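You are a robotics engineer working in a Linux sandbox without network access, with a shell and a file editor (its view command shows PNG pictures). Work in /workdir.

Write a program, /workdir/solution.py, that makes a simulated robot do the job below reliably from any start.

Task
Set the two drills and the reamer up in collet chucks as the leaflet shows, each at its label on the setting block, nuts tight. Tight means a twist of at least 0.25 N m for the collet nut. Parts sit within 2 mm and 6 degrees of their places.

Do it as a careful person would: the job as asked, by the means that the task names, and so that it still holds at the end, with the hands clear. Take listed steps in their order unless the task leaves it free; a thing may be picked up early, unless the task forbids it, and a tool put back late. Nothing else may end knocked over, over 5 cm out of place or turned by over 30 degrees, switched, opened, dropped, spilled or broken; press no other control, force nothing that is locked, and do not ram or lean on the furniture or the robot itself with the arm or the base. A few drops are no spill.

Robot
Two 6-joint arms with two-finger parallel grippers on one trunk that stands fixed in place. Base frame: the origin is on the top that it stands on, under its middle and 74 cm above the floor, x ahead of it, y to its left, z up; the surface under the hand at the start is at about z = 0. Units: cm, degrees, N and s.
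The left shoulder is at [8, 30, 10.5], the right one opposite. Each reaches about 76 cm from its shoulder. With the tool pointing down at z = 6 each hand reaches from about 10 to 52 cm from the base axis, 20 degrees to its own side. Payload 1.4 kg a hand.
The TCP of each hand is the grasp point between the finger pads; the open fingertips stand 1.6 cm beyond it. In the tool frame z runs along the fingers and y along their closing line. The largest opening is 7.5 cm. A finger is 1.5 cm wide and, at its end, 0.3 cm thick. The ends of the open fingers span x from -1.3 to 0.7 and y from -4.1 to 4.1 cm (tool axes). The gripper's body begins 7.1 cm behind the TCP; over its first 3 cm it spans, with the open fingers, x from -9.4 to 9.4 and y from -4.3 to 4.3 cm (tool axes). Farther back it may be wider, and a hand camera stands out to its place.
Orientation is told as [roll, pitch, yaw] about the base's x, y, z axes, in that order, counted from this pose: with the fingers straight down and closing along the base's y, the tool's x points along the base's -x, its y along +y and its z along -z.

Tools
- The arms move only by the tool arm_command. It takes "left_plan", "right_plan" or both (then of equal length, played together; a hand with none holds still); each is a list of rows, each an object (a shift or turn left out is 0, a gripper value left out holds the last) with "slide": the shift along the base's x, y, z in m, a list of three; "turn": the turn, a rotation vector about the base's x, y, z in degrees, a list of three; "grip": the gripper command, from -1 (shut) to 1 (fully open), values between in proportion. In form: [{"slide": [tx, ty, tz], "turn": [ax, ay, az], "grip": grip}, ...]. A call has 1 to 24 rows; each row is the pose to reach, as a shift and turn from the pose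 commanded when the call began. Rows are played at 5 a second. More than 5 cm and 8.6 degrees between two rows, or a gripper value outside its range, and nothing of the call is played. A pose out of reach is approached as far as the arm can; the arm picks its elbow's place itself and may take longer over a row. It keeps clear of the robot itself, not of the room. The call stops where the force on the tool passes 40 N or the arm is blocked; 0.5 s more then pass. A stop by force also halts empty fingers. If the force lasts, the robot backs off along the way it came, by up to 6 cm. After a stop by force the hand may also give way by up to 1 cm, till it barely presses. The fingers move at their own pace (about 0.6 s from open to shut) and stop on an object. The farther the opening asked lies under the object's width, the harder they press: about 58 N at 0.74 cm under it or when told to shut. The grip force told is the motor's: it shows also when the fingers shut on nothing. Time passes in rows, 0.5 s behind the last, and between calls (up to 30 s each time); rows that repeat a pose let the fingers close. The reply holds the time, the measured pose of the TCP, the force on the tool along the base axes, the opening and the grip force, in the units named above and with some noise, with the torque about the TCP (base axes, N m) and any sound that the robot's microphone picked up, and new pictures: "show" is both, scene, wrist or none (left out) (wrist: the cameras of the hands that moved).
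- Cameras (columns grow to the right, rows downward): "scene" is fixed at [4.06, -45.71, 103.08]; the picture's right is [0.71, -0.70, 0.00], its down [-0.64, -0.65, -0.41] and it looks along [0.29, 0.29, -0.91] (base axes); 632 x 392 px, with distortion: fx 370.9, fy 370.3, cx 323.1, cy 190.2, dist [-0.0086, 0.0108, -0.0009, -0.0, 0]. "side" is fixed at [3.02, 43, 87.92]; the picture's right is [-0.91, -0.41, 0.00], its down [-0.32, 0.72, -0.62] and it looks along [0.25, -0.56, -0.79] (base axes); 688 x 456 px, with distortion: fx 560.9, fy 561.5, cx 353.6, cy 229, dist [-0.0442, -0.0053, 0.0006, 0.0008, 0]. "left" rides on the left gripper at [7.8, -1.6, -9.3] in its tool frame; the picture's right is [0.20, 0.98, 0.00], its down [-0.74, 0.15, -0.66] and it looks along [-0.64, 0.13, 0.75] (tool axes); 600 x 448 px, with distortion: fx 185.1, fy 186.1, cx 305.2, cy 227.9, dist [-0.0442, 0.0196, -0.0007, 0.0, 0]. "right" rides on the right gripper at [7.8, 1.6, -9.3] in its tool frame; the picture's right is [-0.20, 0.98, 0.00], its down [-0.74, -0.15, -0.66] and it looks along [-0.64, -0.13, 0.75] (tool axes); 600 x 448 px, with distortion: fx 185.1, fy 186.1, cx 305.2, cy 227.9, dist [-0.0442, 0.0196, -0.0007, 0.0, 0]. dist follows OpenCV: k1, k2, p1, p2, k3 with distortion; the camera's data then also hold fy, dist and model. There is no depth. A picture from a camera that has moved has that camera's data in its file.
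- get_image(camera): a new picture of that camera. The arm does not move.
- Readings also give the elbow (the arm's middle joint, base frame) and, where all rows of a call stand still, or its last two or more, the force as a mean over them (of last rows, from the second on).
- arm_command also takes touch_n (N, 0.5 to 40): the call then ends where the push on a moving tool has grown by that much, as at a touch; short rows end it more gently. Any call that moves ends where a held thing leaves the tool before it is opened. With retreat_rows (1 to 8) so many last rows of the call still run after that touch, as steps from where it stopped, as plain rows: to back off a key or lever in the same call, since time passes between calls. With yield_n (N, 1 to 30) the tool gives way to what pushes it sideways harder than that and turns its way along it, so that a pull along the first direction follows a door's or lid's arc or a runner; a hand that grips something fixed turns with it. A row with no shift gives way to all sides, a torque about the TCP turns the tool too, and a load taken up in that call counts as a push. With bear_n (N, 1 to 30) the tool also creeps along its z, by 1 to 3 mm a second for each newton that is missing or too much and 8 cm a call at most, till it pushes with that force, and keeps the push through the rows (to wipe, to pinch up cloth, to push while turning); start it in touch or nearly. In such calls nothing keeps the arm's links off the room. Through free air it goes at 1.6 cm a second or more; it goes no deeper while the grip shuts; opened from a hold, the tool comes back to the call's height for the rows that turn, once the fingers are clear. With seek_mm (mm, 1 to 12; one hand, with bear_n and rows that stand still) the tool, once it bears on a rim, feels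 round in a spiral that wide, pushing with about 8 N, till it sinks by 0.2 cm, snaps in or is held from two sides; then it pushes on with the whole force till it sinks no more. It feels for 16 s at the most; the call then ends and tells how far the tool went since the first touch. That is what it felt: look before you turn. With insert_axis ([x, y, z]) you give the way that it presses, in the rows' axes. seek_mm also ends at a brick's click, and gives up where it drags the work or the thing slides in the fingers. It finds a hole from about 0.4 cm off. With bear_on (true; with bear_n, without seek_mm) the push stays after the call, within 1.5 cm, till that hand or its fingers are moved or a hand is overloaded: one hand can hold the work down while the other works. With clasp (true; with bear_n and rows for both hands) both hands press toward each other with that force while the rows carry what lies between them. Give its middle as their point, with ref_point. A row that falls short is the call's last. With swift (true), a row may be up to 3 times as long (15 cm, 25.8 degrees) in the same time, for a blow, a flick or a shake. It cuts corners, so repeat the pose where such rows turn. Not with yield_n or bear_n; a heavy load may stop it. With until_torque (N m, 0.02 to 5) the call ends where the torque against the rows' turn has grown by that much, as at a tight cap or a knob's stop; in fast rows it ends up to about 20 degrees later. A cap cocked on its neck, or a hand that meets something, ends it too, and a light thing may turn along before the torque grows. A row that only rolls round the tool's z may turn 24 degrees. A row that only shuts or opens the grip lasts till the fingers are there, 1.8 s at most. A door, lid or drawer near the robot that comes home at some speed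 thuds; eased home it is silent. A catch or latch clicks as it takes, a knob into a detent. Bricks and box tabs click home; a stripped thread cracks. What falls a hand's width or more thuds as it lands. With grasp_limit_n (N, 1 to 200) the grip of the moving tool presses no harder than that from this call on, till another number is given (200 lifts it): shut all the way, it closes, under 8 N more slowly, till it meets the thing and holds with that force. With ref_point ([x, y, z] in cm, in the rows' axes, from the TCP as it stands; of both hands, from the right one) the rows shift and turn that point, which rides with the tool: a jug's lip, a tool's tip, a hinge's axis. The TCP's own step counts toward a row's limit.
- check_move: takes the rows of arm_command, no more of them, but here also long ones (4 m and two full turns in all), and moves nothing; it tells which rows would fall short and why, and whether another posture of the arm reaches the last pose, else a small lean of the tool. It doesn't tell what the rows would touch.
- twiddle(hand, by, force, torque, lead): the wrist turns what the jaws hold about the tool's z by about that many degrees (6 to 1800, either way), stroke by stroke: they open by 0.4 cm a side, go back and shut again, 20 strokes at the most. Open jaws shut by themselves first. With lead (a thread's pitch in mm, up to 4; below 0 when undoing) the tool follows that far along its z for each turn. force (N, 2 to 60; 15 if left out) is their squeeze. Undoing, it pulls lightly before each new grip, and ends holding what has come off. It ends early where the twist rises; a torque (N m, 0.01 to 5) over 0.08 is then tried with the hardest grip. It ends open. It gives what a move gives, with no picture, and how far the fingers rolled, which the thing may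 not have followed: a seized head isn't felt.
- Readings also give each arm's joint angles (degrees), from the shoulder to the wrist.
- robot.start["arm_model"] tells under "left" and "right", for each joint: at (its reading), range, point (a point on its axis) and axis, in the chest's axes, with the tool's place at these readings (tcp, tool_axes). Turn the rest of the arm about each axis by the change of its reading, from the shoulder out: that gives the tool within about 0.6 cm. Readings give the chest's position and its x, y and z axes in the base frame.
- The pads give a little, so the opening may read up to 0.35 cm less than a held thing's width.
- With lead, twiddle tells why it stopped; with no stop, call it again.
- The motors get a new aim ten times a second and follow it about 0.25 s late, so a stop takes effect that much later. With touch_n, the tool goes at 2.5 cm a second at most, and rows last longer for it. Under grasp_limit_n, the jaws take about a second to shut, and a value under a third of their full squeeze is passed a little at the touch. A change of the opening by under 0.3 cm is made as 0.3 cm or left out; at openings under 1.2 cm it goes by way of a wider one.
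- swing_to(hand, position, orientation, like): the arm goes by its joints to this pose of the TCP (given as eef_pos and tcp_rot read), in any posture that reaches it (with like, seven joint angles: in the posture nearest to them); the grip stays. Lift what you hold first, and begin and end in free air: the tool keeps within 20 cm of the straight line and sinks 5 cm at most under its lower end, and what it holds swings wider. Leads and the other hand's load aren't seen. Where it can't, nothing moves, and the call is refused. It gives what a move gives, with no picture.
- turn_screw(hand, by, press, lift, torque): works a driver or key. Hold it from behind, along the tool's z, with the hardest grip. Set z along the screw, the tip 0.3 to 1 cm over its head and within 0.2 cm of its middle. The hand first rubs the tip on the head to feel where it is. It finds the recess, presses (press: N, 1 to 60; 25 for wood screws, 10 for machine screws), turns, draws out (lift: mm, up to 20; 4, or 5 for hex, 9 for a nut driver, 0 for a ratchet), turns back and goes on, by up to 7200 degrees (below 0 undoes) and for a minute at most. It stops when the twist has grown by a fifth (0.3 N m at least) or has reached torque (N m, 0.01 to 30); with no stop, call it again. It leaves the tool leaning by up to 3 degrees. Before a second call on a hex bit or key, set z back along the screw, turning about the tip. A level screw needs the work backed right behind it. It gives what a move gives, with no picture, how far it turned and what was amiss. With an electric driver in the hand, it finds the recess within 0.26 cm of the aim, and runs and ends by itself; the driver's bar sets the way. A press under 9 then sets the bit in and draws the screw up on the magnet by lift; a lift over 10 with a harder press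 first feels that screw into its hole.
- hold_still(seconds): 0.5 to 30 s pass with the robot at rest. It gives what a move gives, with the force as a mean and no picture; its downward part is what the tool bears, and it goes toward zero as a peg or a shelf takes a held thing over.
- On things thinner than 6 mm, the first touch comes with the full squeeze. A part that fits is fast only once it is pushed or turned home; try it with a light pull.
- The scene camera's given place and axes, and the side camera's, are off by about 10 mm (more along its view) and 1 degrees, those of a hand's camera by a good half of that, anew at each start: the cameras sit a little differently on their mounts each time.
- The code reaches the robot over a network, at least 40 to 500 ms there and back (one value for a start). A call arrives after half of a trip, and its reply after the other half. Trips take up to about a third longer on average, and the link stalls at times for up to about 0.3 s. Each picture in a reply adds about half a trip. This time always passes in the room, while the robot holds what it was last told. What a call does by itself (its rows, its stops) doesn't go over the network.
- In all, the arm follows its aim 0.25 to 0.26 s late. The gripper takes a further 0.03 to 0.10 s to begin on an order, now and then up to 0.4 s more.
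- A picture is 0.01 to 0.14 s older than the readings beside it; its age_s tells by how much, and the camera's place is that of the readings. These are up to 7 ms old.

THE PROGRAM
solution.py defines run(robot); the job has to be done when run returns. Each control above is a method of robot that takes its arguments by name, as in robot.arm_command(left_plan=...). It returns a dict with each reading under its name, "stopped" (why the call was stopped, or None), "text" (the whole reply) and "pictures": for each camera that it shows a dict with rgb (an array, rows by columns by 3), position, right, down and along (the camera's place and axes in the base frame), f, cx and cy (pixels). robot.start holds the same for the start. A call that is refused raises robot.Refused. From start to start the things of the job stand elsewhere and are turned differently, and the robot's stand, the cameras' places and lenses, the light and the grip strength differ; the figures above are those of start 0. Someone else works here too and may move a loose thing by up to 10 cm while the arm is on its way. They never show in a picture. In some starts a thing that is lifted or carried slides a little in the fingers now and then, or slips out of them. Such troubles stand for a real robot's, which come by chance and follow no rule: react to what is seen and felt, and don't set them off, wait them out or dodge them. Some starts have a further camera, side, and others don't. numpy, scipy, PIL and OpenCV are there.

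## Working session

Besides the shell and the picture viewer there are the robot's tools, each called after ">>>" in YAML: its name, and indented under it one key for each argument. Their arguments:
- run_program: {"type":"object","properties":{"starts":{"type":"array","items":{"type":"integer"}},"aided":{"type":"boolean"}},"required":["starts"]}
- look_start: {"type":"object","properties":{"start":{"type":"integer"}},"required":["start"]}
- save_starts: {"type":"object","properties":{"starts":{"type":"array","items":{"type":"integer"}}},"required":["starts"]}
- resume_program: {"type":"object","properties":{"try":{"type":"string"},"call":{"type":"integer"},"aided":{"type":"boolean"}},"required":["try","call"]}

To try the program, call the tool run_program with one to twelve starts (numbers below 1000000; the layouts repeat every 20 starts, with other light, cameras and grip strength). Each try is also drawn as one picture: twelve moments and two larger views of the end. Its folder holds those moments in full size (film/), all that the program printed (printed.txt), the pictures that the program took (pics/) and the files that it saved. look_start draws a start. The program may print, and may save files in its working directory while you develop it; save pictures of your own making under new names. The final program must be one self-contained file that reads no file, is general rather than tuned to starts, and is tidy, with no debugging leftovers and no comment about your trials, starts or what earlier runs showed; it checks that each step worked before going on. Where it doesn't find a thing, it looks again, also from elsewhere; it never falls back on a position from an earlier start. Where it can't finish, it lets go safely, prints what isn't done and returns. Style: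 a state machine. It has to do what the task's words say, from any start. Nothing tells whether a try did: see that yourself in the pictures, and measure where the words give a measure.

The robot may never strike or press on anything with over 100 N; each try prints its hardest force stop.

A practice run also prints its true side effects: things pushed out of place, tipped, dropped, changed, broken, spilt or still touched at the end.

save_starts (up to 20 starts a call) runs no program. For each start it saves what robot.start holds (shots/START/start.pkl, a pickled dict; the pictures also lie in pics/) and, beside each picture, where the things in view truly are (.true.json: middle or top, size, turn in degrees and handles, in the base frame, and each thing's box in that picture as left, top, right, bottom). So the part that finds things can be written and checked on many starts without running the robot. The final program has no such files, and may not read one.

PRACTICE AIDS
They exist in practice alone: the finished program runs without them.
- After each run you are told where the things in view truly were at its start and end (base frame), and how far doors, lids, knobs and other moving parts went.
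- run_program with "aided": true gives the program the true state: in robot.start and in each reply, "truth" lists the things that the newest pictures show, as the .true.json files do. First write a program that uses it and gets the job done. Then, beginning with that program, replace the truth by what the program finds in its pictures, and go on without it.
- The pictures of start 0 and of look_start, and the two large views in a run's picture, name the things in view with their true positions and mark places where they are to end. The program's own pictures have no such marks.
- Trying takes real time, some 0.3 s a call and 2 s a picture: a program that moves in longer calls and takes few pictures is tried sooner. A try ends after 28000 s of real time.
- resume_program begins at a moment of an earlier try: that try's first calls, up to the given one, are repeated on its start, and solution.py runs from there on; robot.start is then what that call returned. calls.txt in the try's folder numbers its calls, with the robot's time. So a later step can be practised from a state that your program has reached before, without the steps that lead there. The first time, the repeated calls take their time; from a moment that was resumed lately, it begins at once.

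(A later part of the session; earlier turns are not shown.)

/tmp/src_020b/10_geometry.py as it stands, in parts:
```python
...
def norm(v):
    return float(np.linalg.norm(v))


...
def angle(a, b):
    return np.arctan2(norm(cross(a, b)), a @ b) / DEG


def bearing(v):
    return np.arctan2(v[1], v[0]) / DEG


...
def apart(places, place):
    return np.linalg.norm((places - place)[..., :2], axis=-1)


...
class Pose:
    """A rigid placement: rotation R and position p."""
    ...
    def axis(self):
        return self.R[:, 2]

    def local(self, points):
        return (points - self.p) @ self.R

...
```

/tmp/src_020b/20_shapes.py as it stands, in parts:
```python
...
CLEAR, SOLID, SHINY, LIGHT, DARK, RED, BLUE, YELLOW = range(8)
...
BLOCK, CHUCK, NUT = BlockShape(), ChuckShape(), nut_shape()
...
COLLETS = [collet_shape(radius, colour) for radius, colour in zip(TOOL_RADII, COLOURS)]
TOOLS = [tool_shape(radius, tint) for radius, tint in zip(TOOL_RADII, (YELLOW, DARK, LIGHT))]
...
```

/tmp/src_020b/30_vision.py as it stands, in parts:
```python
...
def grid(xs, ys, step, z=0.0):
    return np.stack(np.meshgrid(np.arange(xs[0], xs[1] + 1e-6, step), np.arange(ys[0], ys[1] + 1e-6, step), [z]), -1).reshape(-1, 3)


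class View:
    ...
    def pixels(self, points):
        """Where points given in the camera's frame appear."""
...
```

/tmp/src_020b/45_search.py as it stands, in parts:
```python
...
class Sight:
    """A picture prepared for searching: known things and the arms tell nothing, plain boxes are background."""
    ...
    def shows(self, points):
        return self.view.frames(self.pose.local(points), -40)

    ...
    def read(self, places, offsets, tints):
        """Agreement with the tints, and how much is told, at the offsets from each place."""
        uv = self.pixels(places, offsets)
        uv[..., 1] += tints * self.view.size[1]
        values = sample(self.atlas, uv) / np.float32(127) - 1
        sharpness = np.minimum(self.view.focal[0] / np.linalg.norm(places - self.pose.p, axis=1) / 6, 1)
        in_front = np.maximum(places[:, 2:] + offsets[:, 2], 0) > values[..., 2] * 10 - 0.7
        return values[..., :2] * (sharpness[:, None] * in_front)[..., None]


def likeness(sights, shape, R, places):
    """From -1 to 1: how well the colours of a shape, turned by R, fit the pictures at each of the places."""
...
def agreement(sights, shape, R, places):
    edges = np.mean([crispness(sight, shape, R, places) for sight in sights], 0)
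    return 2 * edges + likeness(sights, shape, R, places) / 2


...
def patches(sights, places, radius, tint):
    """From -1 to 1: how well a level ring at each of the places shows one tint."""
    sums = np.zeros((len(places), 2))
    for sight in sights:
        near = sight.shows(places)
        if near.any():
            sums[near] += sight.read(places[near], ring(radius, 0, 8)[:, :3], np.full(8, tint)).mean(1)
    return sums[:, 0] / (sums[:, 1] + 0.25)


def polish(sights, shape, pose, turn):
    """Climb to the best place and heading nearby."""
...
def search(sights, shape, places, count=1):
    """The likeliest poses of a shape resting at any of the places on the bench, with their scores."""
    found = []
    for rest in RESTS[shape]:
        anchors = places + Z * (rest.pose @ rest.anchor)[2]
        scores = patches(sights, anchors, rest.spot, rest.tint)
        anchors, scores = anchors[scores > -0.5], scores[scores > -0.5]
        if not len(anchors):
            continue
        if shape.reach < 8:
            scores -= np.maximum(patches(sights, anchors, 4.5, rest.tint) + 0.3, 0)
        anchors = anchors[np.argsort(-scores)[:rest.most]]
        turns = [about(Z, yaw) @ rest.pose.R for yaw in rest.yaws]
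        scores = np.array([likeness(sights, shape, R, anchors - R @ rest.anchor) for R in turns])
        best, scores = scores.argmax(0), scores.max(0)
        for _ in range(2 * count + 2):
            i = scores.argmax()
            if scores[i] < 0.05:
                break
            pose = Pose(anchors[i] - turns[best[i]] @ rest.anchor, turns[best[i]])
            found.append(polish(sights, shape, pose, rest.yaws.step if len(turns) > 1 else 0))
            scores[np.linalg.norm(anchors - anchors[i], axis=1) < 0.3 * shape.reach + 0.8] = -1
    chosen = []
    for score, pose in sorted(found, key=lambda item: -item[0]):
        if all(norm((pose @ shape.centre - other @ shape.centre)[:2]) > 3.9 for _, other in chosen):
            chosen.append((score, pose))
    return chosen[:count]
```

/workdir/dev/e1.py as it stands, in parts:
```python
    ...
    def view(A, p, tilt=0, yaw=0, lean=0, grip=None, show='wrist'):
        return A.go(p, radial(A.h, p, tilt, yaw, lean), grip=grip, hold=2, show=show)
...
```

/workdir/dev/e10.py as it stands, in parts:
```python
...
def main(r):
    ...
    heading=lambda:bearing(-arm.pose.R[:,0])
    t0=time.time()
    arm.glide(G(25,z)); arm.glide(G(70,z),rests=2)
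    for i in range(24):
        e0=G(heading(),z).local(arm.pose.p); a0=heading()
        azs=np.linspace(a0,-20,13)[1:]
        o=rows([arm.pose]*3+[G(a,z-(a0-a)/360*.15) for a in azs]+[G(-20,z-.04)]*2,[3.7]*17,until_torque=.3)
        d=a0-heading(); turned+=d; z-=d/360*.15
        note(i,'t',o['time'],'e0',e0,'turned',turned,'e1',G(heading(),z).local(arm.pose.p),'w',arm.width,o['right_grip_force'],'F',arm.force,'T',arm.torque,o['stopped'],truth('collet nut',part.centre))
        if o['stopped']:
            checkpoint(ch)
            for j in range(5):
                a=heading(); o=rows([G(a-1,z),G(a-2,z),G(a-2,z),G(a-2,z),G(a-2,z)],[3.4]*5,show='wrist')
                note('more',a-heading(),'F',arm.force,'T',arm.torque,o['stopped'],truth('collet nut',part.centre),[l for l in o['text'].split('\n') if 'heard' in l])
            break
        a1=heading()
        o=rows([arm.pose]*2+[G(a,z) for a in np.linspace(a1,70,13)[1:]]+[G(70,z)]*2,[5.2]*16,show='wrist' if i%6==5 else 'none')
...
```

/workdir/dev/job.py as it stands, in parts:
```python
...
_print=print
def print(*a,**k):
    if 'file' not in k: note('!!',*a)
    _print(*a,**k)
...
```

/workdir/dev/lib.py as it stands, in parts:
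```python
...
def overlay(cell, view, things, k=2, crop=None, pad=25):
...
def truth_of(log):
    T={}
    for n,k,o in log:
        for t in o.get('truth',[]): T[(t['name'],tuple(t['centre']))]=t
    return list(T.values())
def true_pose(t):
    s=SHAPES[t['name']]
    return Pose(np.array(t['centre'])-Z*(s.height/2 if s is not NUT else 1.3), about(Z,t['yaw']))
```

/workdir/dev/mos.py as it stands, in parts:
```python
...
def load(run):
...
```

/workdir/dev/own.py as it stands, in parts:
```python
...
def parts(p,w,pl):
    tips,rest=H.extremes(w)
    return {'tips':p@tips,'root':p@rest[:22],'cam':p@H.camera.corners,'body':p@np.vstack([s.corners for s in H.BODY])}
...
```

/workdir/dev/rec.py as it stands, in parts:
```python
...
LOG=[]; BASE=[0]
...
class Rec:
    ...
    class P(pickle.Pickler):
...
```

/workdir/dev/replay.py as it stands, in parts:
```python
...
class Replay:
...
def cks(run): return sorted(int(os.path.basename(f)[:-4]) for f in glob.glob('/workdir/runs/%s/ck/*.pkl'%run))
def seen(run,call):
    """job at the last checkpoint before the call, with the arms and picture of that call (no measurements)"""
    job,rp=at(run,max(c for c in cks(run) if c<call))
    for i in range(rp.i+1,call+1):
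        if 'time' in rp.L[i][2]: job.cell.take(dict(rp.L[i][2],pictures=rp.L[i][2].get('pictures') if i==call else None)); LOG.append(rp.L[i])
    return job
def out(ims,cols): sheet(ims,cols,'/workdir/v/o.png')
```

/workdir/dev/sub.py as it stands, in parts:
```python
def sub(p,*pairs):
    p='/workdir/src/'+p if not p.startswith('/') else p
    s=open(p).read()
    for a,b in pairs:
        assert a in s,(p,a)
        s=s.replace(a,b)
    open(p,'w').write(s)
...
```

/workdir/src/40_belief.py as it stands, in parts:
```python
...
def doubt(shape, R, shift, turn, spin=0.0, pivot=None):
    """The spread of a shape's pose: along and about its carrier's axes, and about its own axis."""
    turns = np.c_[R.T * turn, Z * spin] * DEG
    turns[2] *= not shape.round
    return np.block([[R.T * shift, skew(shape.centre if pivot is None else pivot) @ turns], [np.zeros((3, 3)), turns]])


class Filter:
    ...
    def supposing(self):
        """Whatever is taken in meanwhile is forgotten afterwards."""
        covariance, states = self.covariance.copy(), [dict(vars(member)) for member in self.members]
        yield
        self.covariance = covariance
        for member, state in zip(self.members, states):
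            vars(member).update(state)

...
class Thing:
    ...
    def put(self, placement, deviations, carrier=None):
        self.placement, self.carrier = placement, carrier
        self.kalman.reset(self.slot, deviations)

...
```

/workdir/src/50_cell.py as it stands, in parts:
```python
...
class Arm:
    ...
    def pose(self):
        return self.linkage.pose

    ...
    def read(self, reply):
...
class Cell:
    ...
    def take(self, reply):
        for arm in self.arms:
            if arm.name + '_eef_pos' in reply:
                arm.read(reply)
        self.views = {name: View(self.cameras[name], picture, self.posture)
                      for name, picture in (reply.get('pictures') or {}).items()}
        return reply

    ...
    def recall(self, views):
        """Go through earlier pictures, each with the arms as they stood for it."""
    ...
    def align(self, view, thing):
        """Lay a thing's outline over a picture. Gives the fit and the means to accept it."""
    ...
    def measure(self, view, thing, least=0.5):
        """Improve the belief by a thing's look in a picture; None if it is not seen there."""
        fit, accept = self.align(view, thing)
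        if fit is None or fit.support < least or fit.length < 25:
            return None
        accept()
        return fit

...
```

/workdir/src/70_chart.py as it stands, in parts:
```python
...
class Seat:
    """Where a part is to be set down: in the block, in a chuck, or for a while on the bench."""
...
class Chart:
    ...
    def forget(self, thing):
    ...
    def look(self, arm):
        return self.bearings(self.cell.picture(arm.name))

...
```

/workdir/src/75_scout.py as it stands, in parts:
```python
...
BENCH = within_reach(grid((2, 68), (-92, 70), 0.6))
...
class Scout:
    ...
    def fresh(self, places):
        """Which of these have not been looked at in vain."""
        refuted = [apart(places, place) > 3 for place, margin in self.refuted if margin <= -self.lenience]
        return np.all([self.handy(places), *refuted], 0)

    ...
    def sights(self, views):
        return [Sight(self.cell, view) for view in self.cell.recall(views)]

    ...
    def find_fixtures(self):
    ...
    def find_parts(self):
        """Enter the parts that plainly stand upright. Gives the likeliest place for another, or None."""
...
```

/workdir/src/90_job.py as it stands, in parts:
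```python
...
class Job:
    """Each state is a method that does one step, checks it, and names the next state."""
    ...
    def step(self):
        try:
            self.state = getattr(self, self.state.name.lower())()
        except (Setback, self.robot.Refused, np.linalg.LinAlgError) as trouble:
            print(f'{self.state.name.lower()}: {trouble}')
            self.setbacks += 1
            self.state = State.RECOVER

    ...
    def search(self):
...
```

View /workdir/v/o.png

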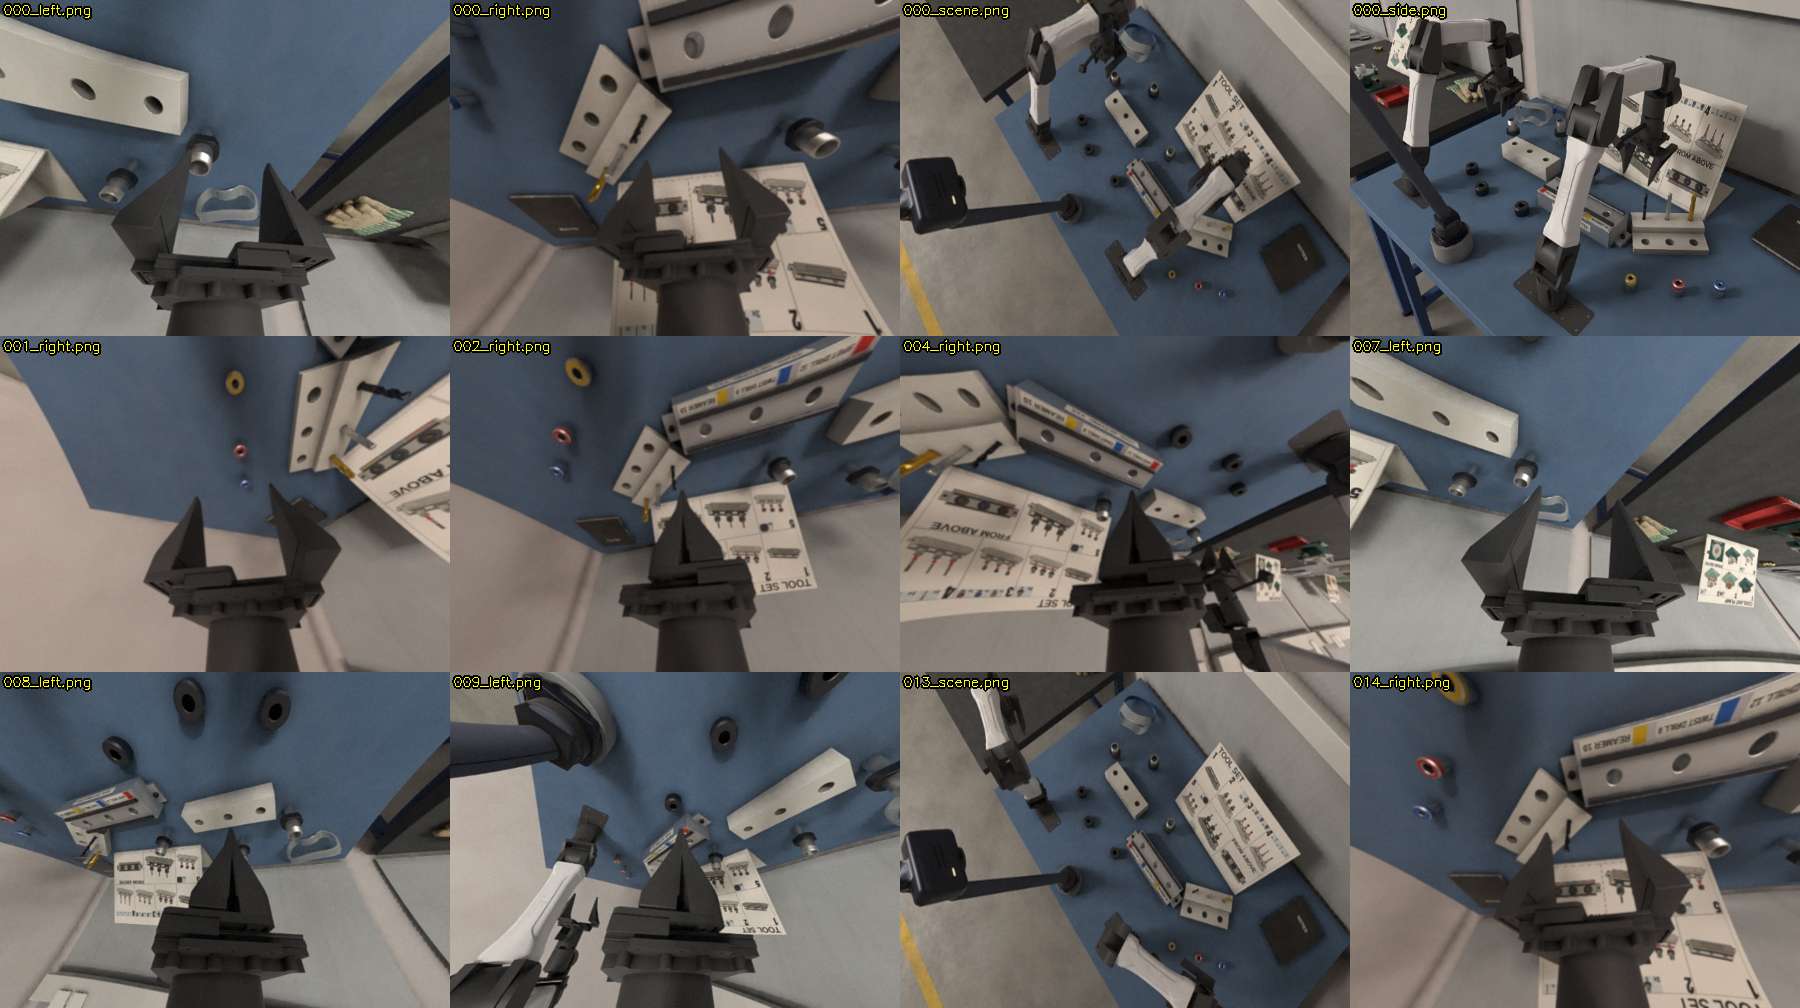

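```bash
cd /workdir; cat > dev/s1.py <<'E'
exec(open('/workdir/dev/replay.py').read())
exec(open('/workdir/dev/job.py').read())
def surveyed(run):
    LOG.clear(); rp=Replay(run,0); r=Rec(rp); job=Job(r); job.step(); job.scout.find_fixtures(); return job,rp
if __name__=='__main__':
  _out=open('/dev/null','w')
  for run in sys.argv[1:]:
    job,rp=surveyed(run); sc=job.scout
    T=[t for t in truth_of(rp.L[:10]) if t['name']=='small collet'][0]; P=true_pose(T)
    S=sc.sights(sc.views)
    print(run,P.p,'all %.2f'%polish(S,COLLETS[1],P,0)[0],[(s.view.camera.name[0],round(float(polish([s],COLLETS[1],P,0)[0]),2),int(norm(s.pose.p-P.p))) for s in S])
    print([(round(float(s),2),np.round(p.p,1),round(p.axis[2],1)) for s,p in search(S,COLLETS[1],BENCH,4)])
    if os.environ.get('PIC'):
        ims=[]
        for s in S:
            if s.shows(P.p[None])[0]:
                u=s.view.pixels(s.pose.local(P.p+2*Z)).astype(int); 
                def crop(a): return cv2.resize(cv2.copyMakeBorder(a,50,50,50,50,0)[u[1]+30:u[1]+70,u[0]+30:u[0]+70],(200,200),interpolation=cv2.INTER_NEAREST)
                im=crop(np.clip(s.view.image*1.25,0,255).astype(np.uint8)[:,:,::-1]); h=int(s.view.size[1])
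                ims.append(np.vstack([im]+[cv2.cvtColor(crop(s.atlas[k*h:(k+1)*h,:,0].copy()),cv2.COLOR_GRAY2BGR) for k in (BLUE,SOLID)]))
        out(ims,9)
E
PIC=1 python3 dev/s1.py 022_start112; python3 dev/s1.py 022_start111 022_start123 021_start105 021_start109 021_start110
```

```text
022_start112 [ 30.5  -58.5    0.05] all 0.17 [('r', 0.4, 42), ('l', 0.0, 88), ('r', 0.26, 37), ('r', 0.48, 38), ('r', 0.0, 49), ('l', 0.0, 93), ('l', -0.25, 85), ('l', -0.57, 81), ('s', 0.2, 116)]
[(0.23, array([69.1, 39.5,  0.1]), np.float64(1.0)), (0.1, array([ 35.4, -30.7,   0.9]), np.float64(0.1))]
022_start111 [ 21.3  -56.6    0.05] all 0.46 [('r', 0.73, 38), ('l', 0.0, 87), ('r', 0.0, 37), ('r', 0.65, 32), ('r', 0.0, 46), ('l', 0.0, 91), ('l', 0.0, 83), ('l', -0.54, 80), ('s', 0.0, 139)]
[(0.49, array([ 20.5, -56.6,   0.1]), np.float64(1.0)), (0.15, array([68.3, 38.9,  0.1]), np.float64(1.0))]
022_start123 [ 14.6  -60.1    0.05] all 0.79 [('r', 0.0, 42), ('l', 0.0, 92), ('r', 0.79, 26), ('r', 0.68, 34), ('r', 0.0, 49), ('l', 0.0, 95), ('l', 0.0, 85), ('l', -0.01, 80), ('s', 0.0, 121)]
[(0.74, array([ 14.3, -60.2,   0.1]), np.float64(1.0)), (0.15, array([67.3, 31.7,  0.1]), np.float64(1.0)), (0.13, array([11.6, 40.7,  0.9]), np.float64(0.1)), (0.11, array([68.9, 44. ,  0.1]), np.float64(1.0))]
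021_start105 [ 13.   -56.4    0.05] all 0.56 [('r', 0.0, 47), ('l', 0.0, 89), ('r', 0.26, 25), ('r', 0.67, 32), ('r', 0.0, 40), ('l', 0.0, 92), ('l', 0.0, 81), ('l', -0.01, 76), ('s', 0.05, 124)]
[(0.54, array([ 14. , -56.6,   0.1]), np.float64(1.0)), (0.28, array([ 7.2, 47.5,  0.9]), np.float64(0.1))]
021_start109 [ 22.3  -47.6    0.05] all 0.59 [('s', 0.6, 120), ('l', 0.0, 79), ('r', 0.72, 23), ('r', 0.75, 30), ('r', 0.74, 33), ('r', 0.0, 40), ('l', 0.0, 83), ('l', 0.14, 73), ('l', -0.62, 69)]
[(0.61, array([ 22.7, -48.2,   0.1]), np.float64(1.0)), (0.23, array([65.1, 27.2,  0.9]), np.float64(0.1)), (0.15, array([63.9, 32.6,  0.9]), np.float64(0.1))]
021_start110 [ 25.6  -47.6    0.05] all 0.58 [('r', 0.0, 40), ('l', 0.0, 80), ('r', 0.76, 23), ('r', 0.68, 30), ('r', 0.68, 33), ('l', 0.0, 84), ('l', 0.16, 76), ('l', -0.37, 72), ('s', 0.55, 122)]
[(0.62, array([ 26. , -47.3,   0.1]), np.float64(1.0)), (0.16, array([11.1, 50.8,  0.9]), np.float64(0.1))]
```

View /workdir/v/o.png

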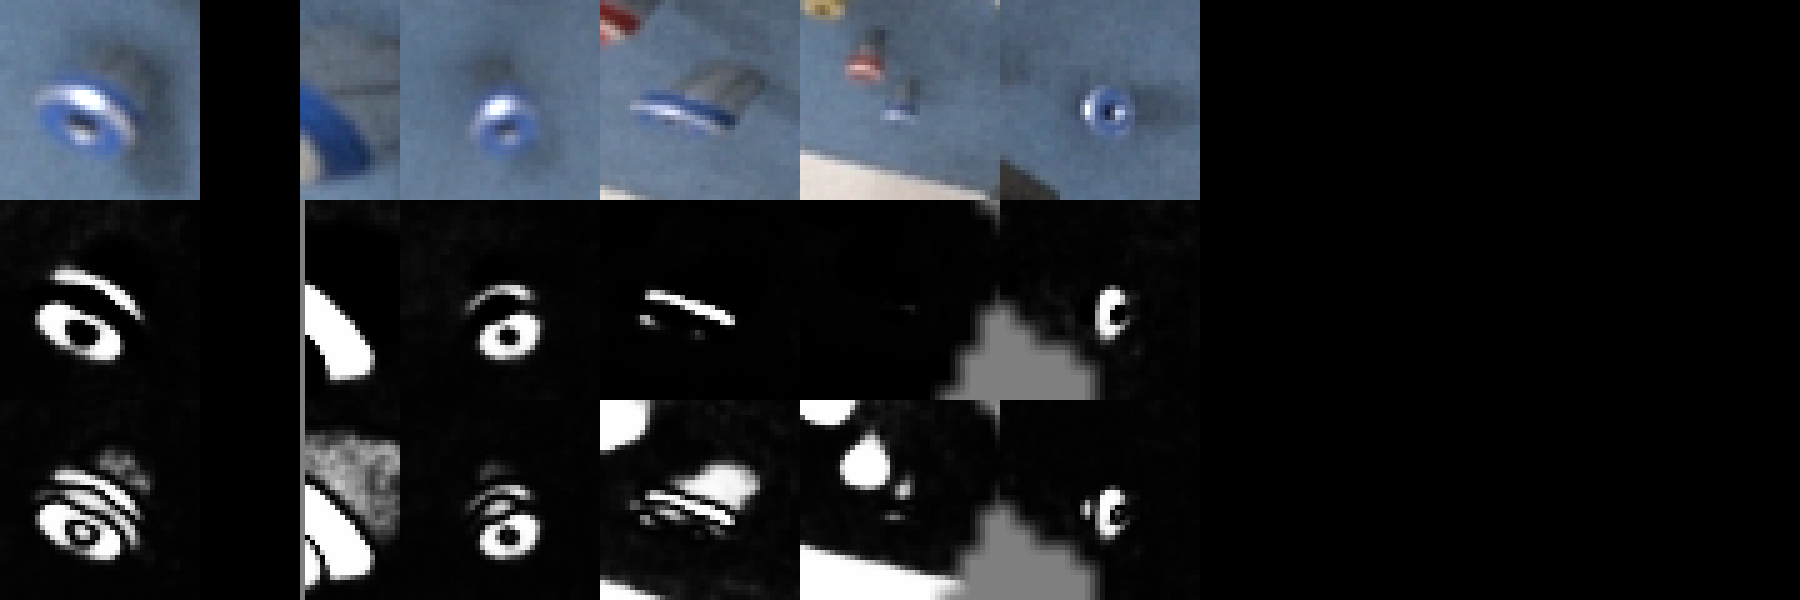

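```bash
cd /workdir; cat > dev/b1.py <<'E'
# support of a tool in its seat: present vs absent, for all wrist pictures near the block
exec(open('/workdir/dev/replay.py').read())
exec(open('/workdir/dev/job.py').read())
_out=open('/dev/null','w')
rows=[]
for run in sys.argv[1:]:
    L=load(run)
    for call,(n,k,o) in enumerate(L):
        if not o.get('pictures') or call<60 or not any(c<call for c in cks(run)): continue
        T=o.get('truth',[])
        names=[c for c in o['pictures'] if c in('left','right')]
        if not names or any(t['name']=='collet nut' and t['centre'][2]>8 for t in T): continue
        job=seen(run,call); ch=job.chart; cell=job.cell
        if sum(p.station is not None for p in ch.parts[3:6])<2 or any(a.held and a.held.shape in TOOLS and a.width<1.5 for a in cell.arms): continue
        for nm in names:
            arm=getattr(cell,nm); view=ch.look(arm)
            for s in range(3):
                stack=ch.stack(s)
                if len(stack)<2 or norm(stack[1].centre-view.eye)>27: continue
                part=ch.parts[6+s]
                if any(a.held is part for a in cell.arms): continue
                for b in stack[:2]: cell.measure(view,b,0.45)
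                seat=Seat(Pose(Z*5.65),4.5,carrier=stack[0])
                t=[t for t in T if t['name']==part.name]
                pres=bool(t) and norm(np.array(t[0]['centre'])-seat.place-Z*5.25)<1.2
                with cell.kalman.supposing():
                    was=part in cell.things
                    part.put(seat.placement,doubt(part.shape,np.eye(3),(0.12,0.12,0.03),2,12,Z),seat.carrier)
                    f=cell.align(view,part)[0]
                    ag=agreement([Sight(cell,view,[part])],part.shape,part.pose.R,part.pose.p[None])[0]
                if f: rows.append((pres,s,f.support,f.length,norm(f.offset),ag,angle(view.eye-stack[1].centre,Z),run,call,nm))
pickle.dump(rows,open('/tmp/b1.pkl','wb'))
for pres in (True,False):
  for s in range(3):
    R=sorted([r for r in rows if r[0]==pres and r[1]==s],key=lambda r:r[2])
    print(pres,s,' '.join('%.2f/%d/%.2f/%d'%(r[2],r[3],r[5],r[6]) for r in (R[:14] if pres else R[-14:])),len(R))
E
time python3 dev/b1.py 022_start111 022_start123 022_start112 021_start105 021_start110 2>&1 | tail -20
```

```text
Traceback (most recent call last):
  File "/workdir/dev/b1.py", line 16, in <module>
    arm=getattr(cell,nm); view=ch.look(arm)
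                               ~~~~~~~^^^^^
  File "/workdir/src/70_chart.py", line 172, in look
    return self.bearings(self.cell.picture(arm.name))
                         ~~~~~~~~~~~~~~~~~^^^^^^^^^^
  File "/workdir/src/50_cell.py", line 137, in picture
    self.take(self.robot.get_image(camera=name))
              ~~~~~~~~~~~~~~~~~~~~^^^^^^^^^^^^^
  File "<string>", line 18, in call
  File "<string>", line 15, in call
Stop: diverged at 101: get_image vs arm_command
real	0m9.930s
user	0m9.518s
sys	0m0.392s
```

```bash
cd /workdir; python3 - <<'E'
s=open('dev/replay.py').read()
s=s.replace("if 'time' in rp.L[i][2]: job.cell.take(","if 'time' in rp.L[i][2] or rp.L[i][2].get('pictures'): job.cell.take(")
open('dev/replay.py','w').write(s)
E
time python3 dev/b1.py 022_start111 022_start123 022_start112 021_start105 021_start110 2>&1 | tail -20
```

```text
True 0 0.24/138/0.11/52 0.39/57/0.02/38 0.54/138/0.43/69 0.56/100/0.67/37 0.56/150/0.24/61 0.56/111/0.33/49 0.58/98/0.02/5 0.58/105/0.22/60 0.62/138/0.23/43 0.66/48/0.16/72 0.70/137/0.00/70 0.71/91/0.22/49 0.71/138/0.24/40 0.71/138/0.14/47 19
True 1 0.48/115/0.22/33 0.49/96/0.09/16 0.50/110/0.67/27 0.52/127/0.07/35 0.53/137/0.60/76 0.53/110/0.67/27 0.57/99/0.41/60 0.58/141/0.45/24 0.58/77/0.00/62 0.58/124/0.73/62 0.58/113/0.56/35 0.59/129/0.49/37 0.60/103/0.01/16 0.62/111/0.02/66 28
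True 2 0.44/51/0.02/40 0.50/139/-0.07/51 0.50/128/0.00/56 0.52/125/0.01/64 0.53/77/0.18/34 0.54/97/-0.08/72 0.55/137/0.13/21 0.55/134/-0.08/51 0.55/109/-0.08/22 0.56/110/0.05/30 0.56/90/-0.10/26 0.57/85/0.06/34 0.57/142/0.10/26 0.57/113/0.00/7 86
False 0 0.33/63/-0.25/39 0.33/59/-0.25/39 0.33/129/-0.34/40 0.34/150/-0.14/55 0.36/130/-0.00/58 0.36/129/-0.25/44 0.37/71/-0.29/62 0.40/119/0.00/65 0.40/150/-0.25/41 0.41/101/-0.02/20 0.41/142/-0.00/57 0.42/121/-0.14/70 0.43/84/-0.25/42 0.68/66/-0.07/47 43
False 1 0.36/111/-0.22/51 0.37/114/0.04/69 0.37/131/-0.12/52 0.38/142/-0.15/48 0.38/130/0.00/70 0.38/96/0.00/88 0.40/107/-0.02/66 0.40/128/-0.14/51 0.41/144/-0.10/44 0.43/96/-0.24/41 0.43/89/-0.36/34 0.47/91/0.01/74 0.57/88/-0.13/64 0.93/69/0.00/3 59
False 2 0.30/94/-0.28/25 0.32/114/-0.05/51 0.33/131/-0.01/50 0.33/75/-0.16/12 0.34/127/-0.00/36 0.37/77/-0.08/70 0.38/121/-0.08/57 0.39/128/0.00/35 0.41/72/-0.10/55 0.41/113/-0.04/51 0.43/106/0.04/48 0.45/113/0.03/50 0.48/105/0.03/50 0.56/72/-0.00/54 18
real	4m29.569s
user	4m23.185s
sys	0m5.842s
```

```bash
cd /workdir; cat > /tmp/e.py <<'E'
exec(open('/workdir/dev/sub.py').read())
sub('45_search.py',("sharpness = np.minimum(self.view.focal[0] / np.linalg.norm(places - self.pose.p, axis=1) / 6, 1)",
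"sharpness = np.minimum(self.view.focal[0] / np.linalg.norm(places - self.pose.p, axis=1) / 5, 1) ** POWER"))
E
python3 /tmp/e.py; cat > dev/s2.py <<'E'
exec(open('/workdir/dev/s1.py').read().split("if __name__")[0])
_out=open('/dev/null','w'); POWER=1
for run in sys.argv[1:]:
    POWER=1; job,rp=surveyed(run); sc=job.scout
    S=sc.sights(sc.views); T=truth_of(rp.L[:10]); row=run+' '
    for POWER in (1,2,3):
      row+=' |'
      for nm in ('small collet','large collet','collet nut'):
        sh=SHAPES[nm]; ts=[np.array(t['centre']) for t in T if t['name']==nm]
        F=search(S,sh,BENCH[sc.fresh(BENCH)],5)
        tr=[max([s for s,p in F if apart(p@sh.centre,c)<2.5],default=0) for c in ts]
        fa=max([s for s,p in F if all(apart(p@sh.centre,c)>=2.5 for c in ts)],default=0)
        row+=' %.2f/%.2f'%(min(tr,default=-1),fa)
    print(row,flush=True)
E
(python3 dev/s2.py 022_start112 022_start111 022_start123 021_start105 021_start109 021_start110 > /tmp/a.txt &  python3 dev/s2.py 021_start120 021_start133 020_start122 020_start107 020_start115 020_start117 > /tmp/b.txt; wait); cat /tmp/a.txt /tmp/b.txt
```

```text
022_start112  | 0.00/0.23 0.70/0.22 0.85/0.81 | 0.00/0.22 0.74/0.22 0.85/0.80 | 0.00/0.25 0.77/0.00 0.84/0.80
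022_start111  | 0.48/0.00 0.77/0.00 0.81/0.46 | 0.63/0.00 0.80/0.00 0.82/0.45 | 0.70/0.00 0.82/0.00 0.83/0.43
022_start123  | 0.74/0.00 0.80/0.00 0.73/0.51 | 0.76/0.00 0.85/0.00 0.73/0.51 | 0.77/0.00 0.87/0.00 0.73/0.51
021_start105  | 0.52/0.13 0.76/0.00 0.64/0.57 | 0.64/0.13 0.80/0.00 0.61/0.57 | 0.70/0.00 0.82/0.00 0.57/0.57
021_start109  | 0.58/0.00 0.76/0.00 0.81/0.61 | 0.69/0.00 0.80/0.00 0.81/0.60 | 0.76/0.00 0.83/0.00 0.81/0.60
021_start110  | 0.59/0.00 0.81/0.20 0.71/0.48 | 0.69/0.00 0.82/0.11 0.69/0.46 | 0.76/0.00 0.83/0.00 0.65/0.44
021_start120  | 0.65/0.00 0.76/0.11 0.80/0.55 | 0.76/0.10 0.80/0.10 0.80/0.53 | 0.82/0.15 0.83/0.00 0.80/0.51
021_start133  | 0.57/0.00 0.81/0.00 0.80/0.59 | 0.70/0.00 0.82/0.00 0.79/0.58 | 0.78/0.00 0.82/0.00 0.78/0.57
020_start122  | 0.00/0.00 0.67/0.00 0.67/0.34 | 0.24/0.00 0.67/0.00 0.69/0.36 | 0.25/0.00 0.65/0.00 0.71/0.37
020_start107  | 0.37/0.00 0.80/0.00 0.86/0.53 | 0.45/0.11 0.84/0.00 0.86/0.52 | 0.49/0.09 0.86/0.00 0.86/0.52
020_start115  | 0.45/0.00 0.72/0.00 0.76/0.56 | 0.56/0.00 0.75/0.00 0.72/0.60 | 0.63/0.00 0.77/0.00 0.68/0.57
020_start117  | 0.33/0.00 0.75/0.00 0.76/0.49 | 0.47/0.00 0.79/0.00 0.77/0.48 | 0.56/0.00 0.81/0.14 0.77/0.47
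```

```bash
cd /workdir; sed -i 's/\*\* POWER/** 2/' src/45_search.py; cat > dev/s3.py <<'E'
exec(open('/workdir/dev/s1.py').read().split("if __name__")[0])
_out=open('/dev/null','w')
for run in sys.argv[1:]:
    job,rp=surveyed(run); sc=job.scout
    S=sc.sights(sc.views); T=truth_of(rp.L[:10])
    for nm in ('small collet','large collet'):
      sh=SHAPES[nm]; c=[np.array(t['centre']) for t in T if t['name']==nm][0]
      for s in S:
        t0=time.time()
        F=search([s],sh,BENCH[apart(BENCH,s.pose.p)<45],2) if (apart(BENCH,s.pose.p)<45).any() else []
        print(run,nm,s.view.camera.name,'%.1fs'%(time.time()-t0),[(round(float(x),2),np.round(p@sh.centre-c,1)) for x,p in F])
    print([ (t['name'],t['centre']) for t in T if t['name']=='collet nut'], [(round(x,2),p.p) for x,p in search(S,NUT,BENCH,5)])
E
python3 dev/s3.py 022_start112 020_start122
```

```text
022_start112 small collet right 0.0s [(0.1, array([10.8, 10.6, -0.1])), (0.1, array([27. ,  8.2, -0.7]))]
022_start112 small collet left 0.0s []
022_start112 small collet right 0.0s [(0.32, array([-0.6, -2.6, -0.1])), (0.24, array([0.2, 1.4, 0.1]))]
022_start112 small collet right 0.0s [(0.48, array([ 0. , -0.4,  0.1])), (0.16, array([ 5.5, 27.4, -0.7]))]
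022_start112 small collet right 0.0s []
022_start112 small collet left 0.0s []
022_start112 small collet left 0.0s [(0.1, array([24.4, 69.4, -0.7]))]
022_start112 small collet left 0.0s [(0.14, array([-26.7,  54.6,  -0.7]))]
022_start112 small collet scene 0.0s []
022_start112 large collet right 0.0s [(0.76, array([ 0. , -0. ,  0.1]))]
022_start112 large collet left 0.0s []
022_start112 large collet right 0.0s []
022_start112 large collet right 0.0s [(0.71, array([-0.1, -0. ,  0.1]))]
022_start112 large collet right 0.0s []
022_start112 large collet left 0.0s []
022_start112 large collet left 0.0s [(0.1, array([29.8, 62.1, -0.7]))]
022_start112 large collet left 0.0s [(0.09, array([-20.9,  50.1,  -0.7]))]
022_start112 large collet scene 0.0s [(0.43, array([ 0. , -1. , -0.7]))]
[('collet nut', [23.2, 24.0, 1.3]), ('collet nut', [18.8, 12.6, 1.3]), ('collet nut', [20.7, -3.7, 1.3])] [(np.float64(0.88), array([19.4, 12.4,  0. ])), (np.float64(0.87), array([23.75, 23.5 ,  0.  ])), (np.float64(0.85), array([21.2, -3.8,  0. ])), (np.float64(0.8), array([ 34.19, -30.47,   2.03])), (np.float64(0.46), array([ 53.9, -60.5,   0. ]))]
020_start122 small collet right 0.0s [(0.16, array([-42.3,  -8.4,  -0.7]))]
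020_start122 small collet left 0.1s [(0.54, array([-28. ,  89.2,  -0.7])), (0.48, array([-24.4,  87.2,  -0.7]))]
020_start122 small collet right 0.0s [(0.29, array([0.4, 0.3, 0.1])), (0.19, array([ 4.3, -3.6, -0.1]))]
020_start122 small collet right 0.0s [(0.14, array([-2. ,  0.4,  0.1]))]
020_start122 small collet right 0.0s [(0.11, array([-47.6,  49. ,   0.1]))]
020_start122 small collet left 0.1s [(0.55, array([-28.1,  90. ,  -0.7])), (0.55, array([-20. ,  83.8,  -0.7]))]
020_start122 small collet left 0.1s [(0.42, array([-21.7,  86.4,  -0.7])), (0.31, array([-25.4,  84.3,   0.1]))]
020_start122 small collet left 0.0s [(0.15, array([-41. ,  29.4,   0.1]))]
020_start122 small collet scene 0.0s [(0.45, array([0.1, 0.1, 0.1]))]
020_start122 large collet right 0.0s [(0.54, array([0.5, 0.2, 0.1]))]
020_start122 large collet left 0.0s [(0.2, array([-22.9,  64.9,  -0.7]))]
020_start122 large collet right 0.0s []
020_start122 large collet right 0.0s [(0.59, array([0.4, 0.3, 0.1]))]
020_start122 large collet right 0.0s []
020_start122 large collet left 0.0s []
020_start122 large collet left 0.0s [(0.08, array([-30. ,  50.1,  -0.1]))]
020_start122 large collet left 0.0s [(0.05, array([-33.1,  54.2,  -0.1]))]
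020_start122 large collet scene 0.0s [(0.46, array([ 1. ,  0.1, -0.7]))]
[('collet nut', [9.8, 14.1, 1.3]), ('collet nut', [17.3, -14.4, 1.3]), ('collet nut', [20.6, -4.9, 1.3])] [(np.float64(0.83), array([20.6, -4.7,  0. ])), (np.float64(0.82), array([ 17.3, -14.3,   0. ])), (np.float64(0.69), array([ 9.85, 14.65,  2.03])), (np.float64(0.43), array([14.87, 52.99,  2.03])), (np.float64(0.41), array([22.09, 58.6 ,  2.03]))]
```

```bash
cd /workdir; cat > dev/s4.py <<'E'
exec(open('/workdir/dev/s1.py').read().split("if __name__")[0])
_o=_out; _out=open('/dev/null','w')
job,rp=surveyed(sys.argv[1]); sc=job.scout; T=truth_of(rp.L[:10])
for t in job.cell.things[1:]: _print(t.name,t.pose.p,'%.1f'%bearing(t.pose.R[:,0]),[(x['centre'],x['yaw']) for x in T if x['name'] in {'tool stand':['drill stand'],'block':['setting block']}.get(t.name,[t.name])][:1])
ims=[]
for v in job.cell.recall(sc.views):
    if v.camera.name in ('right','scene'): ims.append(cv2.resize(overlay(job.cell,v,list(job.chart.fixed.values()),k=1),(600,448)))
out(ims,3)
E
python3 dev/s4.py 022_start112
```

```text
block [ 31.14 -18.16  -0.01] -90.4 []
leaflet [ 62.21 -25.21   0.  ] -94.2 [([62.3, -25.7, 13.3], -95.0)]
wall [ 71.83 -25.91   0.  ] -90.6 []
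tool stand [ 38.79 -41.28   0.  ] -52.5 [([38.8, -41.1, 1.7], -52.0)]
chuck stand [39.41 11.75  0.01] 89.7 [([39.0, 12.0, 2.3], -90.0)]
```

View /workdir/v/o.png

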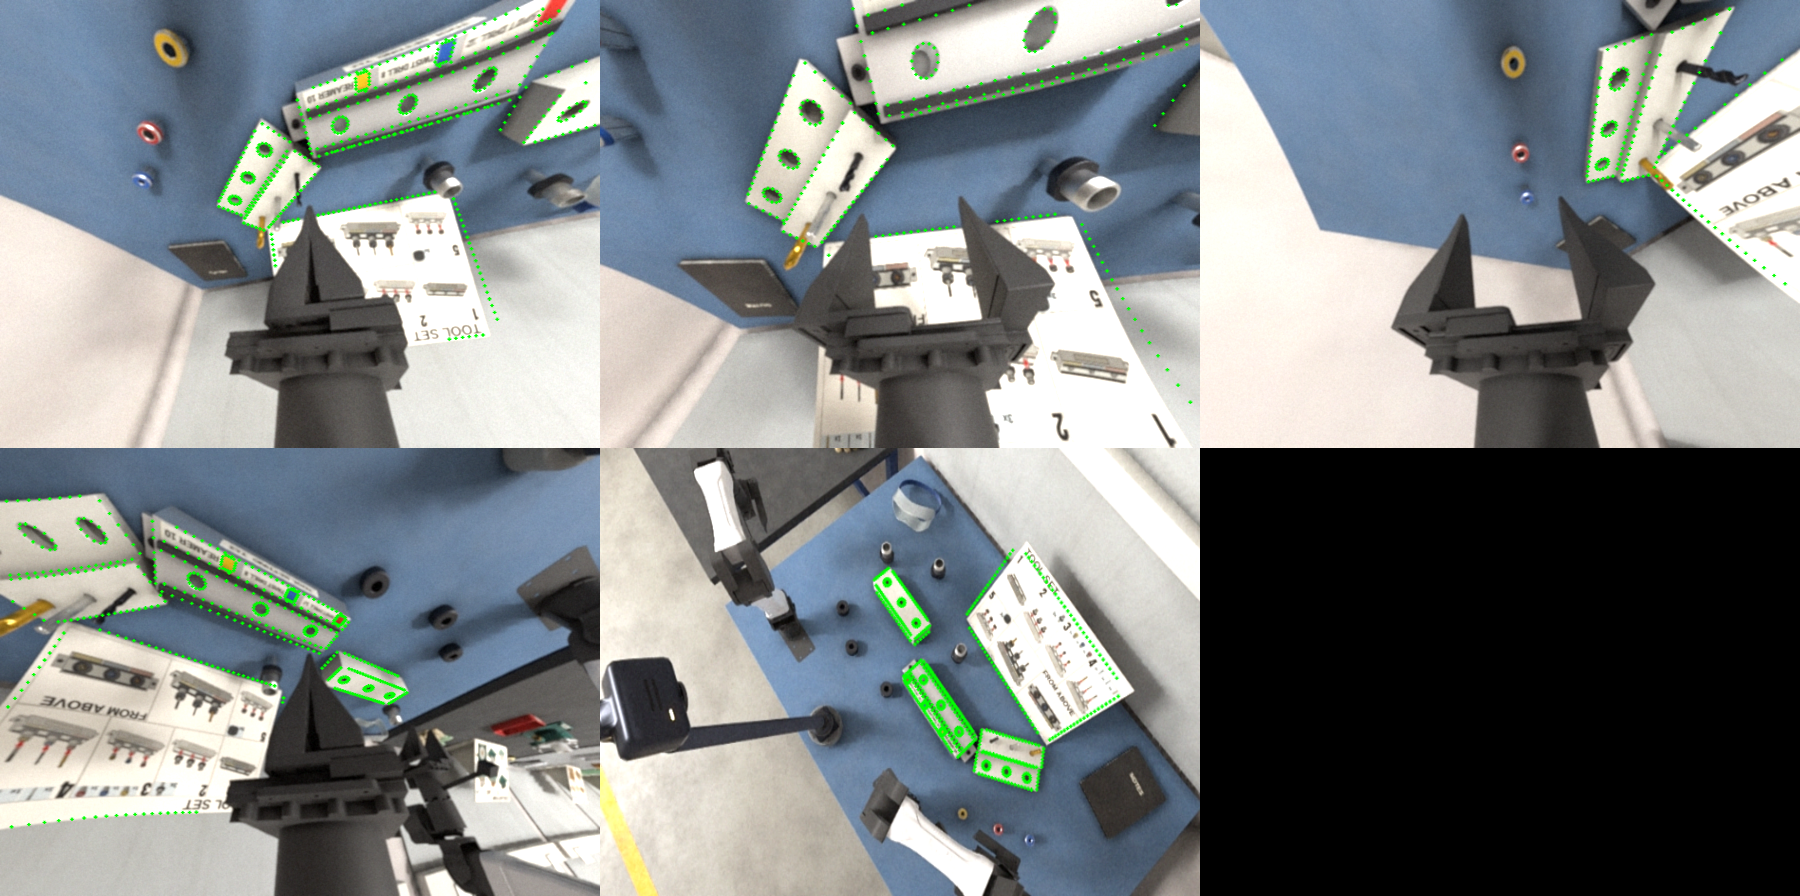

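```bash
cd /workdir; cat > /tmp/e.py <<'E'
exec(open('/workdir/dev/sub.py').read())
sub('45_search.py',("""    return sums[:, 0] / (sums[:, 1] + 0.25)


def polish""","""    return (sums[:, 0] - 0.1) / (sums[:, 1] + 0.1)


def polish"""),("anchors, scores = anchors[scores > -0.5], scores[scores > -0.5]","anchors, scores = anchors[scores > -0.8], scores[scores > -0.8]"))
E
python3 /tmp/e.py; sed -i 's/for POWER in (1,2,3)/for POWER in (2,)/; s/for nm in (.small collet.,.large collet.,.collet nut.)/for nm in ("small collet","large collet","medium collet","collet nut","collet chuck")/' dev/s2.py
(python3 dev/s2.py 022_start112 022_start111 022_start123 021_start105 021_start109 021_start110 020_start100 > /tmp/a.txt &  python3 dev/s2.py 021_start120 021_start133 020_start122 020_start107 020_start115 020_start117 > /tmp/b.txt; wait); cat /tmp/a.txt /tmp/b.txt
```

```text
022_start112  | 0.00/0.00 0.74/0.00 0.62/0.00 0.85/0.80 0.74/0.68
022_start111  | 0.63/0.00 0.80/0.00 0.59/0.00 0.82/0.45 0.77/0.32
022_start123  | 0.76/0.00 0.84/0.00 0.76/0.00 0.74/0.51 0.57/0.38
021_start105  | 0.63/0.00 0.81/0.00 0.33/0.00 0.61/0.50 0.64/0.42
021_start109  | 0.69/0.00 0.80/0.00 0.79/0.13 0.81/0.55 0.55/0.48
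021_start110  | 0.69/0.00 0.82/0.11 0.77/0.00 0.69/0.46 0.62/0.44
020_start100  | 0.69/0.00 0.78/0.00 0.52/0.00 0.76/0.48 0.54/0.38
021_start120  | 0.76/0.00 0.81/0.00 0.59/0.00 0.80/0.53 0.74/0.44
021_start133  | 0.70/0.00 0.82/0.00 0.78/0.06 0.79/0.58 0.72/0.34
020_start122  | 0.24/0.00 0.67/0.00 0.59/0.00 0.69/0.36 0.54/0.29
020_start107  | 0.45/0.00 0.84/0.00 0.73/0.29 0.86/0.52 0.68/0.39
020_start115  | 0.56/0.00 0.75/0.00 0.61/0.00 0.72/0.60 0.69/0.37
020_start117  | 0.47/0.00 0.79/0.00 0.71/0.00 0.77/0.48 0.72/0.37
```

```bash
cd /workdir; cat > dev/s5.py <<'E'
exec(open('/workdir/dev/s1.py').read().split("if __name__")[0])
_out=open('/dev/null','w')
for run in sys.argv[1:]:
    job,rp=surveyed(run); sc=job.scout
    S=sc.sights(sc.views); T=truth_of(rp.L[:10])
    sh=COLLETS[1]; t=[t for t in T if t['name']=='small collet'][0]; P=true_pose(t); print(t)
    G=grid((-1.2,1.2),(-1.2,1.2),0.6)+P.p
    print(patches(S,G+Z*3.5,0.8,BLUE).reshape(5,5)); print(likeness(S,sh,np.eye(3),G).reshape(5,5))
    for s in S: print(s.view.camera.name,s.shows(P.p[None]),patches([s],G+Z*3.5,0.8,BLUE).max(),likeness([s],sh,np.eye(3),G).max(),likeness([s],sh,np.eye(3),G).argmax())
    print(sc.fresh(P.p[None]), apart(BENCH,P.p).min())
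E
python3 dev/s5.py 022_start112
```

```text
{'name': 'small collet', 'centre': [30.5, -58.5, 1.8], 'size': [2.6, 2.6, 3.5], 'yaw': -47.0, 'tilt': 0, 'foot_top_z': [0.0, 3.5]}
[[-0.56 -0.49 -0.58 -0.6  -0.69]
 [-0.48 -0.51 -0.04 -0.44 -0.63]
 [-0.46 -0.38  0.33 -0.44 -0.61]
 [-0.45 -0.52 -0.59 -0.55 -0.52]
 [-0.61 -0.33 -0.36 -0.49 -0.74]]
[[-0.51 -0.46 -0.47 -0.39 -0.52]
 [-0.5  -0.5   0.03 -0.32 -0.49]
 [-0.56 -0.37  0.16 -0.39 -0.52]
 [-0.41 -0.45 -0.48 -0.51 -0.49]
 [-0.59 -0.37 -0.37 -0.5  -0.68]]
right [ True] 0.5265877219956163 0.24719041622038807 12
left [False] -1.0 0.0 0
right [ True] 0.4285714285714286 0.16185783231176945 12
right [ True] 0.5569076551632447 0.32906845009998137 7
right [False] -1.0 0.0 0
left [False] -1.0 0.0 0
left [ True] -0.7696683290516405 -0.11855947834153 12
left [ True] -0.991277167232181 -0.42905516623187345 18
scene [ True] -0.07488123062212522 0.06991803983584288 12
[ True] 0.3162277660167346
```

```bash
cd /workdir; cat > dev/s6.py <<'E'
exec(open('/workdir/dev/s1.py').read().split("if __name__")[0])
_out=open('/dev/null','w')
def specks(sights, places):
    inner = np.max([patches(sights, places + Z * z, 0.7, SOLID) for z in (1, 3.2)], 0)
    return inner - 2 * (patches(sights, places, 4.5, SOLID) + 1)
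for run in sys.argv[1:]:
    job,rp=surveyed(run); sc=job.scout; sc.find_parts(); job.chart.forget(job.chart.parts[4])
    S=sc.sights(sc.views); T=truth_of(rp.L[:10]); B=BENCH[sc.fresh(BENCH)]
    v=specks(S,B); row=[]
    for i in range(5):
        j=v.argmax(); t=min(T,key=lambda t:apart(np.array(t['centre']),B[j])); d=apart(np.array(t['centre']),B[j])
        row.append('%.2f %s'%(v[j],t['name'][:12]+'%.0f'%d if d<8 else '(%d,%d)'%tuple(B[j,:2]))); v[apart(B,B[j])<5]=-9
    print(run,[p.name for p in job.chart.missing][:-1],' | '.join(row),flush=True)
E
(python3 dev/s6.py 022_start112 022_start111 022_start123 021_start105 021_start109 021_start110 020_start100 > /tmp/a.txt &  python3 dev/s6.py 021_start120 021_start133 020_start122 020_start107 020_start115 020_start117 > /tmp/b.txt; wait); cat /tmp/a.txt /tmp/b.txt
```

```text
022_start112 [] 0.85 twist drill4 | 0.42 spot drill5 | 0.42 twist drill2 | 0.41 large collet1 | 0.36 medium colle1
022_start111 [] 0.48 (30,-32) | 0.44 small collet1 | 0.31 twist drill2 | 0.28 spot drill3 | 0.28 (34,-53)
022_start123 ['chuck', 'small collet'] 0.83 collet nut0 | 0.66 small collet1 | 0.56 twist drill3 | 0.33 reamer2 | 0.31 medium colle4
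021_start105 ['chuck', 'small collet', 'medium collet'] 0.77 small collet1 | 0.61 medium colle1 | 0.60 collet nut2 | 0.59 (5,1) | 0.45 spot drill4
021_start109 ['small collet'] 0.78 collet nut2 | 0.61 (5,0) | 0.54 medium colle4 | 0.48 (27,-60) | 0.40 small collet1
021_start110 [] 0.49 (32,-32) | 0.37 small collet0 | 0.37 medium colle1 | 0.35 spot drill3 | 0.32 twist drill3
020_start100 ['chuck', 'chuck'] 0.45 small collet2 | 0.41 collet chuck1 | 0.37 twist drill3 | 0.27 collet nut1 | 0.26 spot drill6
021_start120 ['chuck', 'chuck', 'small collet'] 0.89 collet nut0 | 0.60 small collet1 | 0.52 (32,-32) | 0.50 large collet1 | 0.41 collet chuck1
021_start133 ['chuck'] 0.59 (32,-32) | 0.49 small collet0 | 0.46 spot drill3 | 0.40 spot drill3 | 0.23 collet chuck1
020_start122 ['small collet'] 0.73 collet nut1 | 0.36 collet chuck4 | 0.36 (32,-8) | 0.17 collet chuck3 | 0.15 large collet1
020_start107 ['chuck'] 0.22 medium colle5 | 0.19 collet chuck1 | 0.17 twist drill3 | 0.17 spot drill6 | 0.17 collet nut2
020_start115 ['chuck'] 0.55 (32,-32) | 0.48 small collet0 | 0.42 large collet1 | 0.39 collet chuck1 | 0.34 spot drill7
020_start117 ['large collet'] 0.82 large collet1 | 0.59 medium colle5 | 0.45 spot drill4 | 0.40 small collet1 | 0.22 collet nut1
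```

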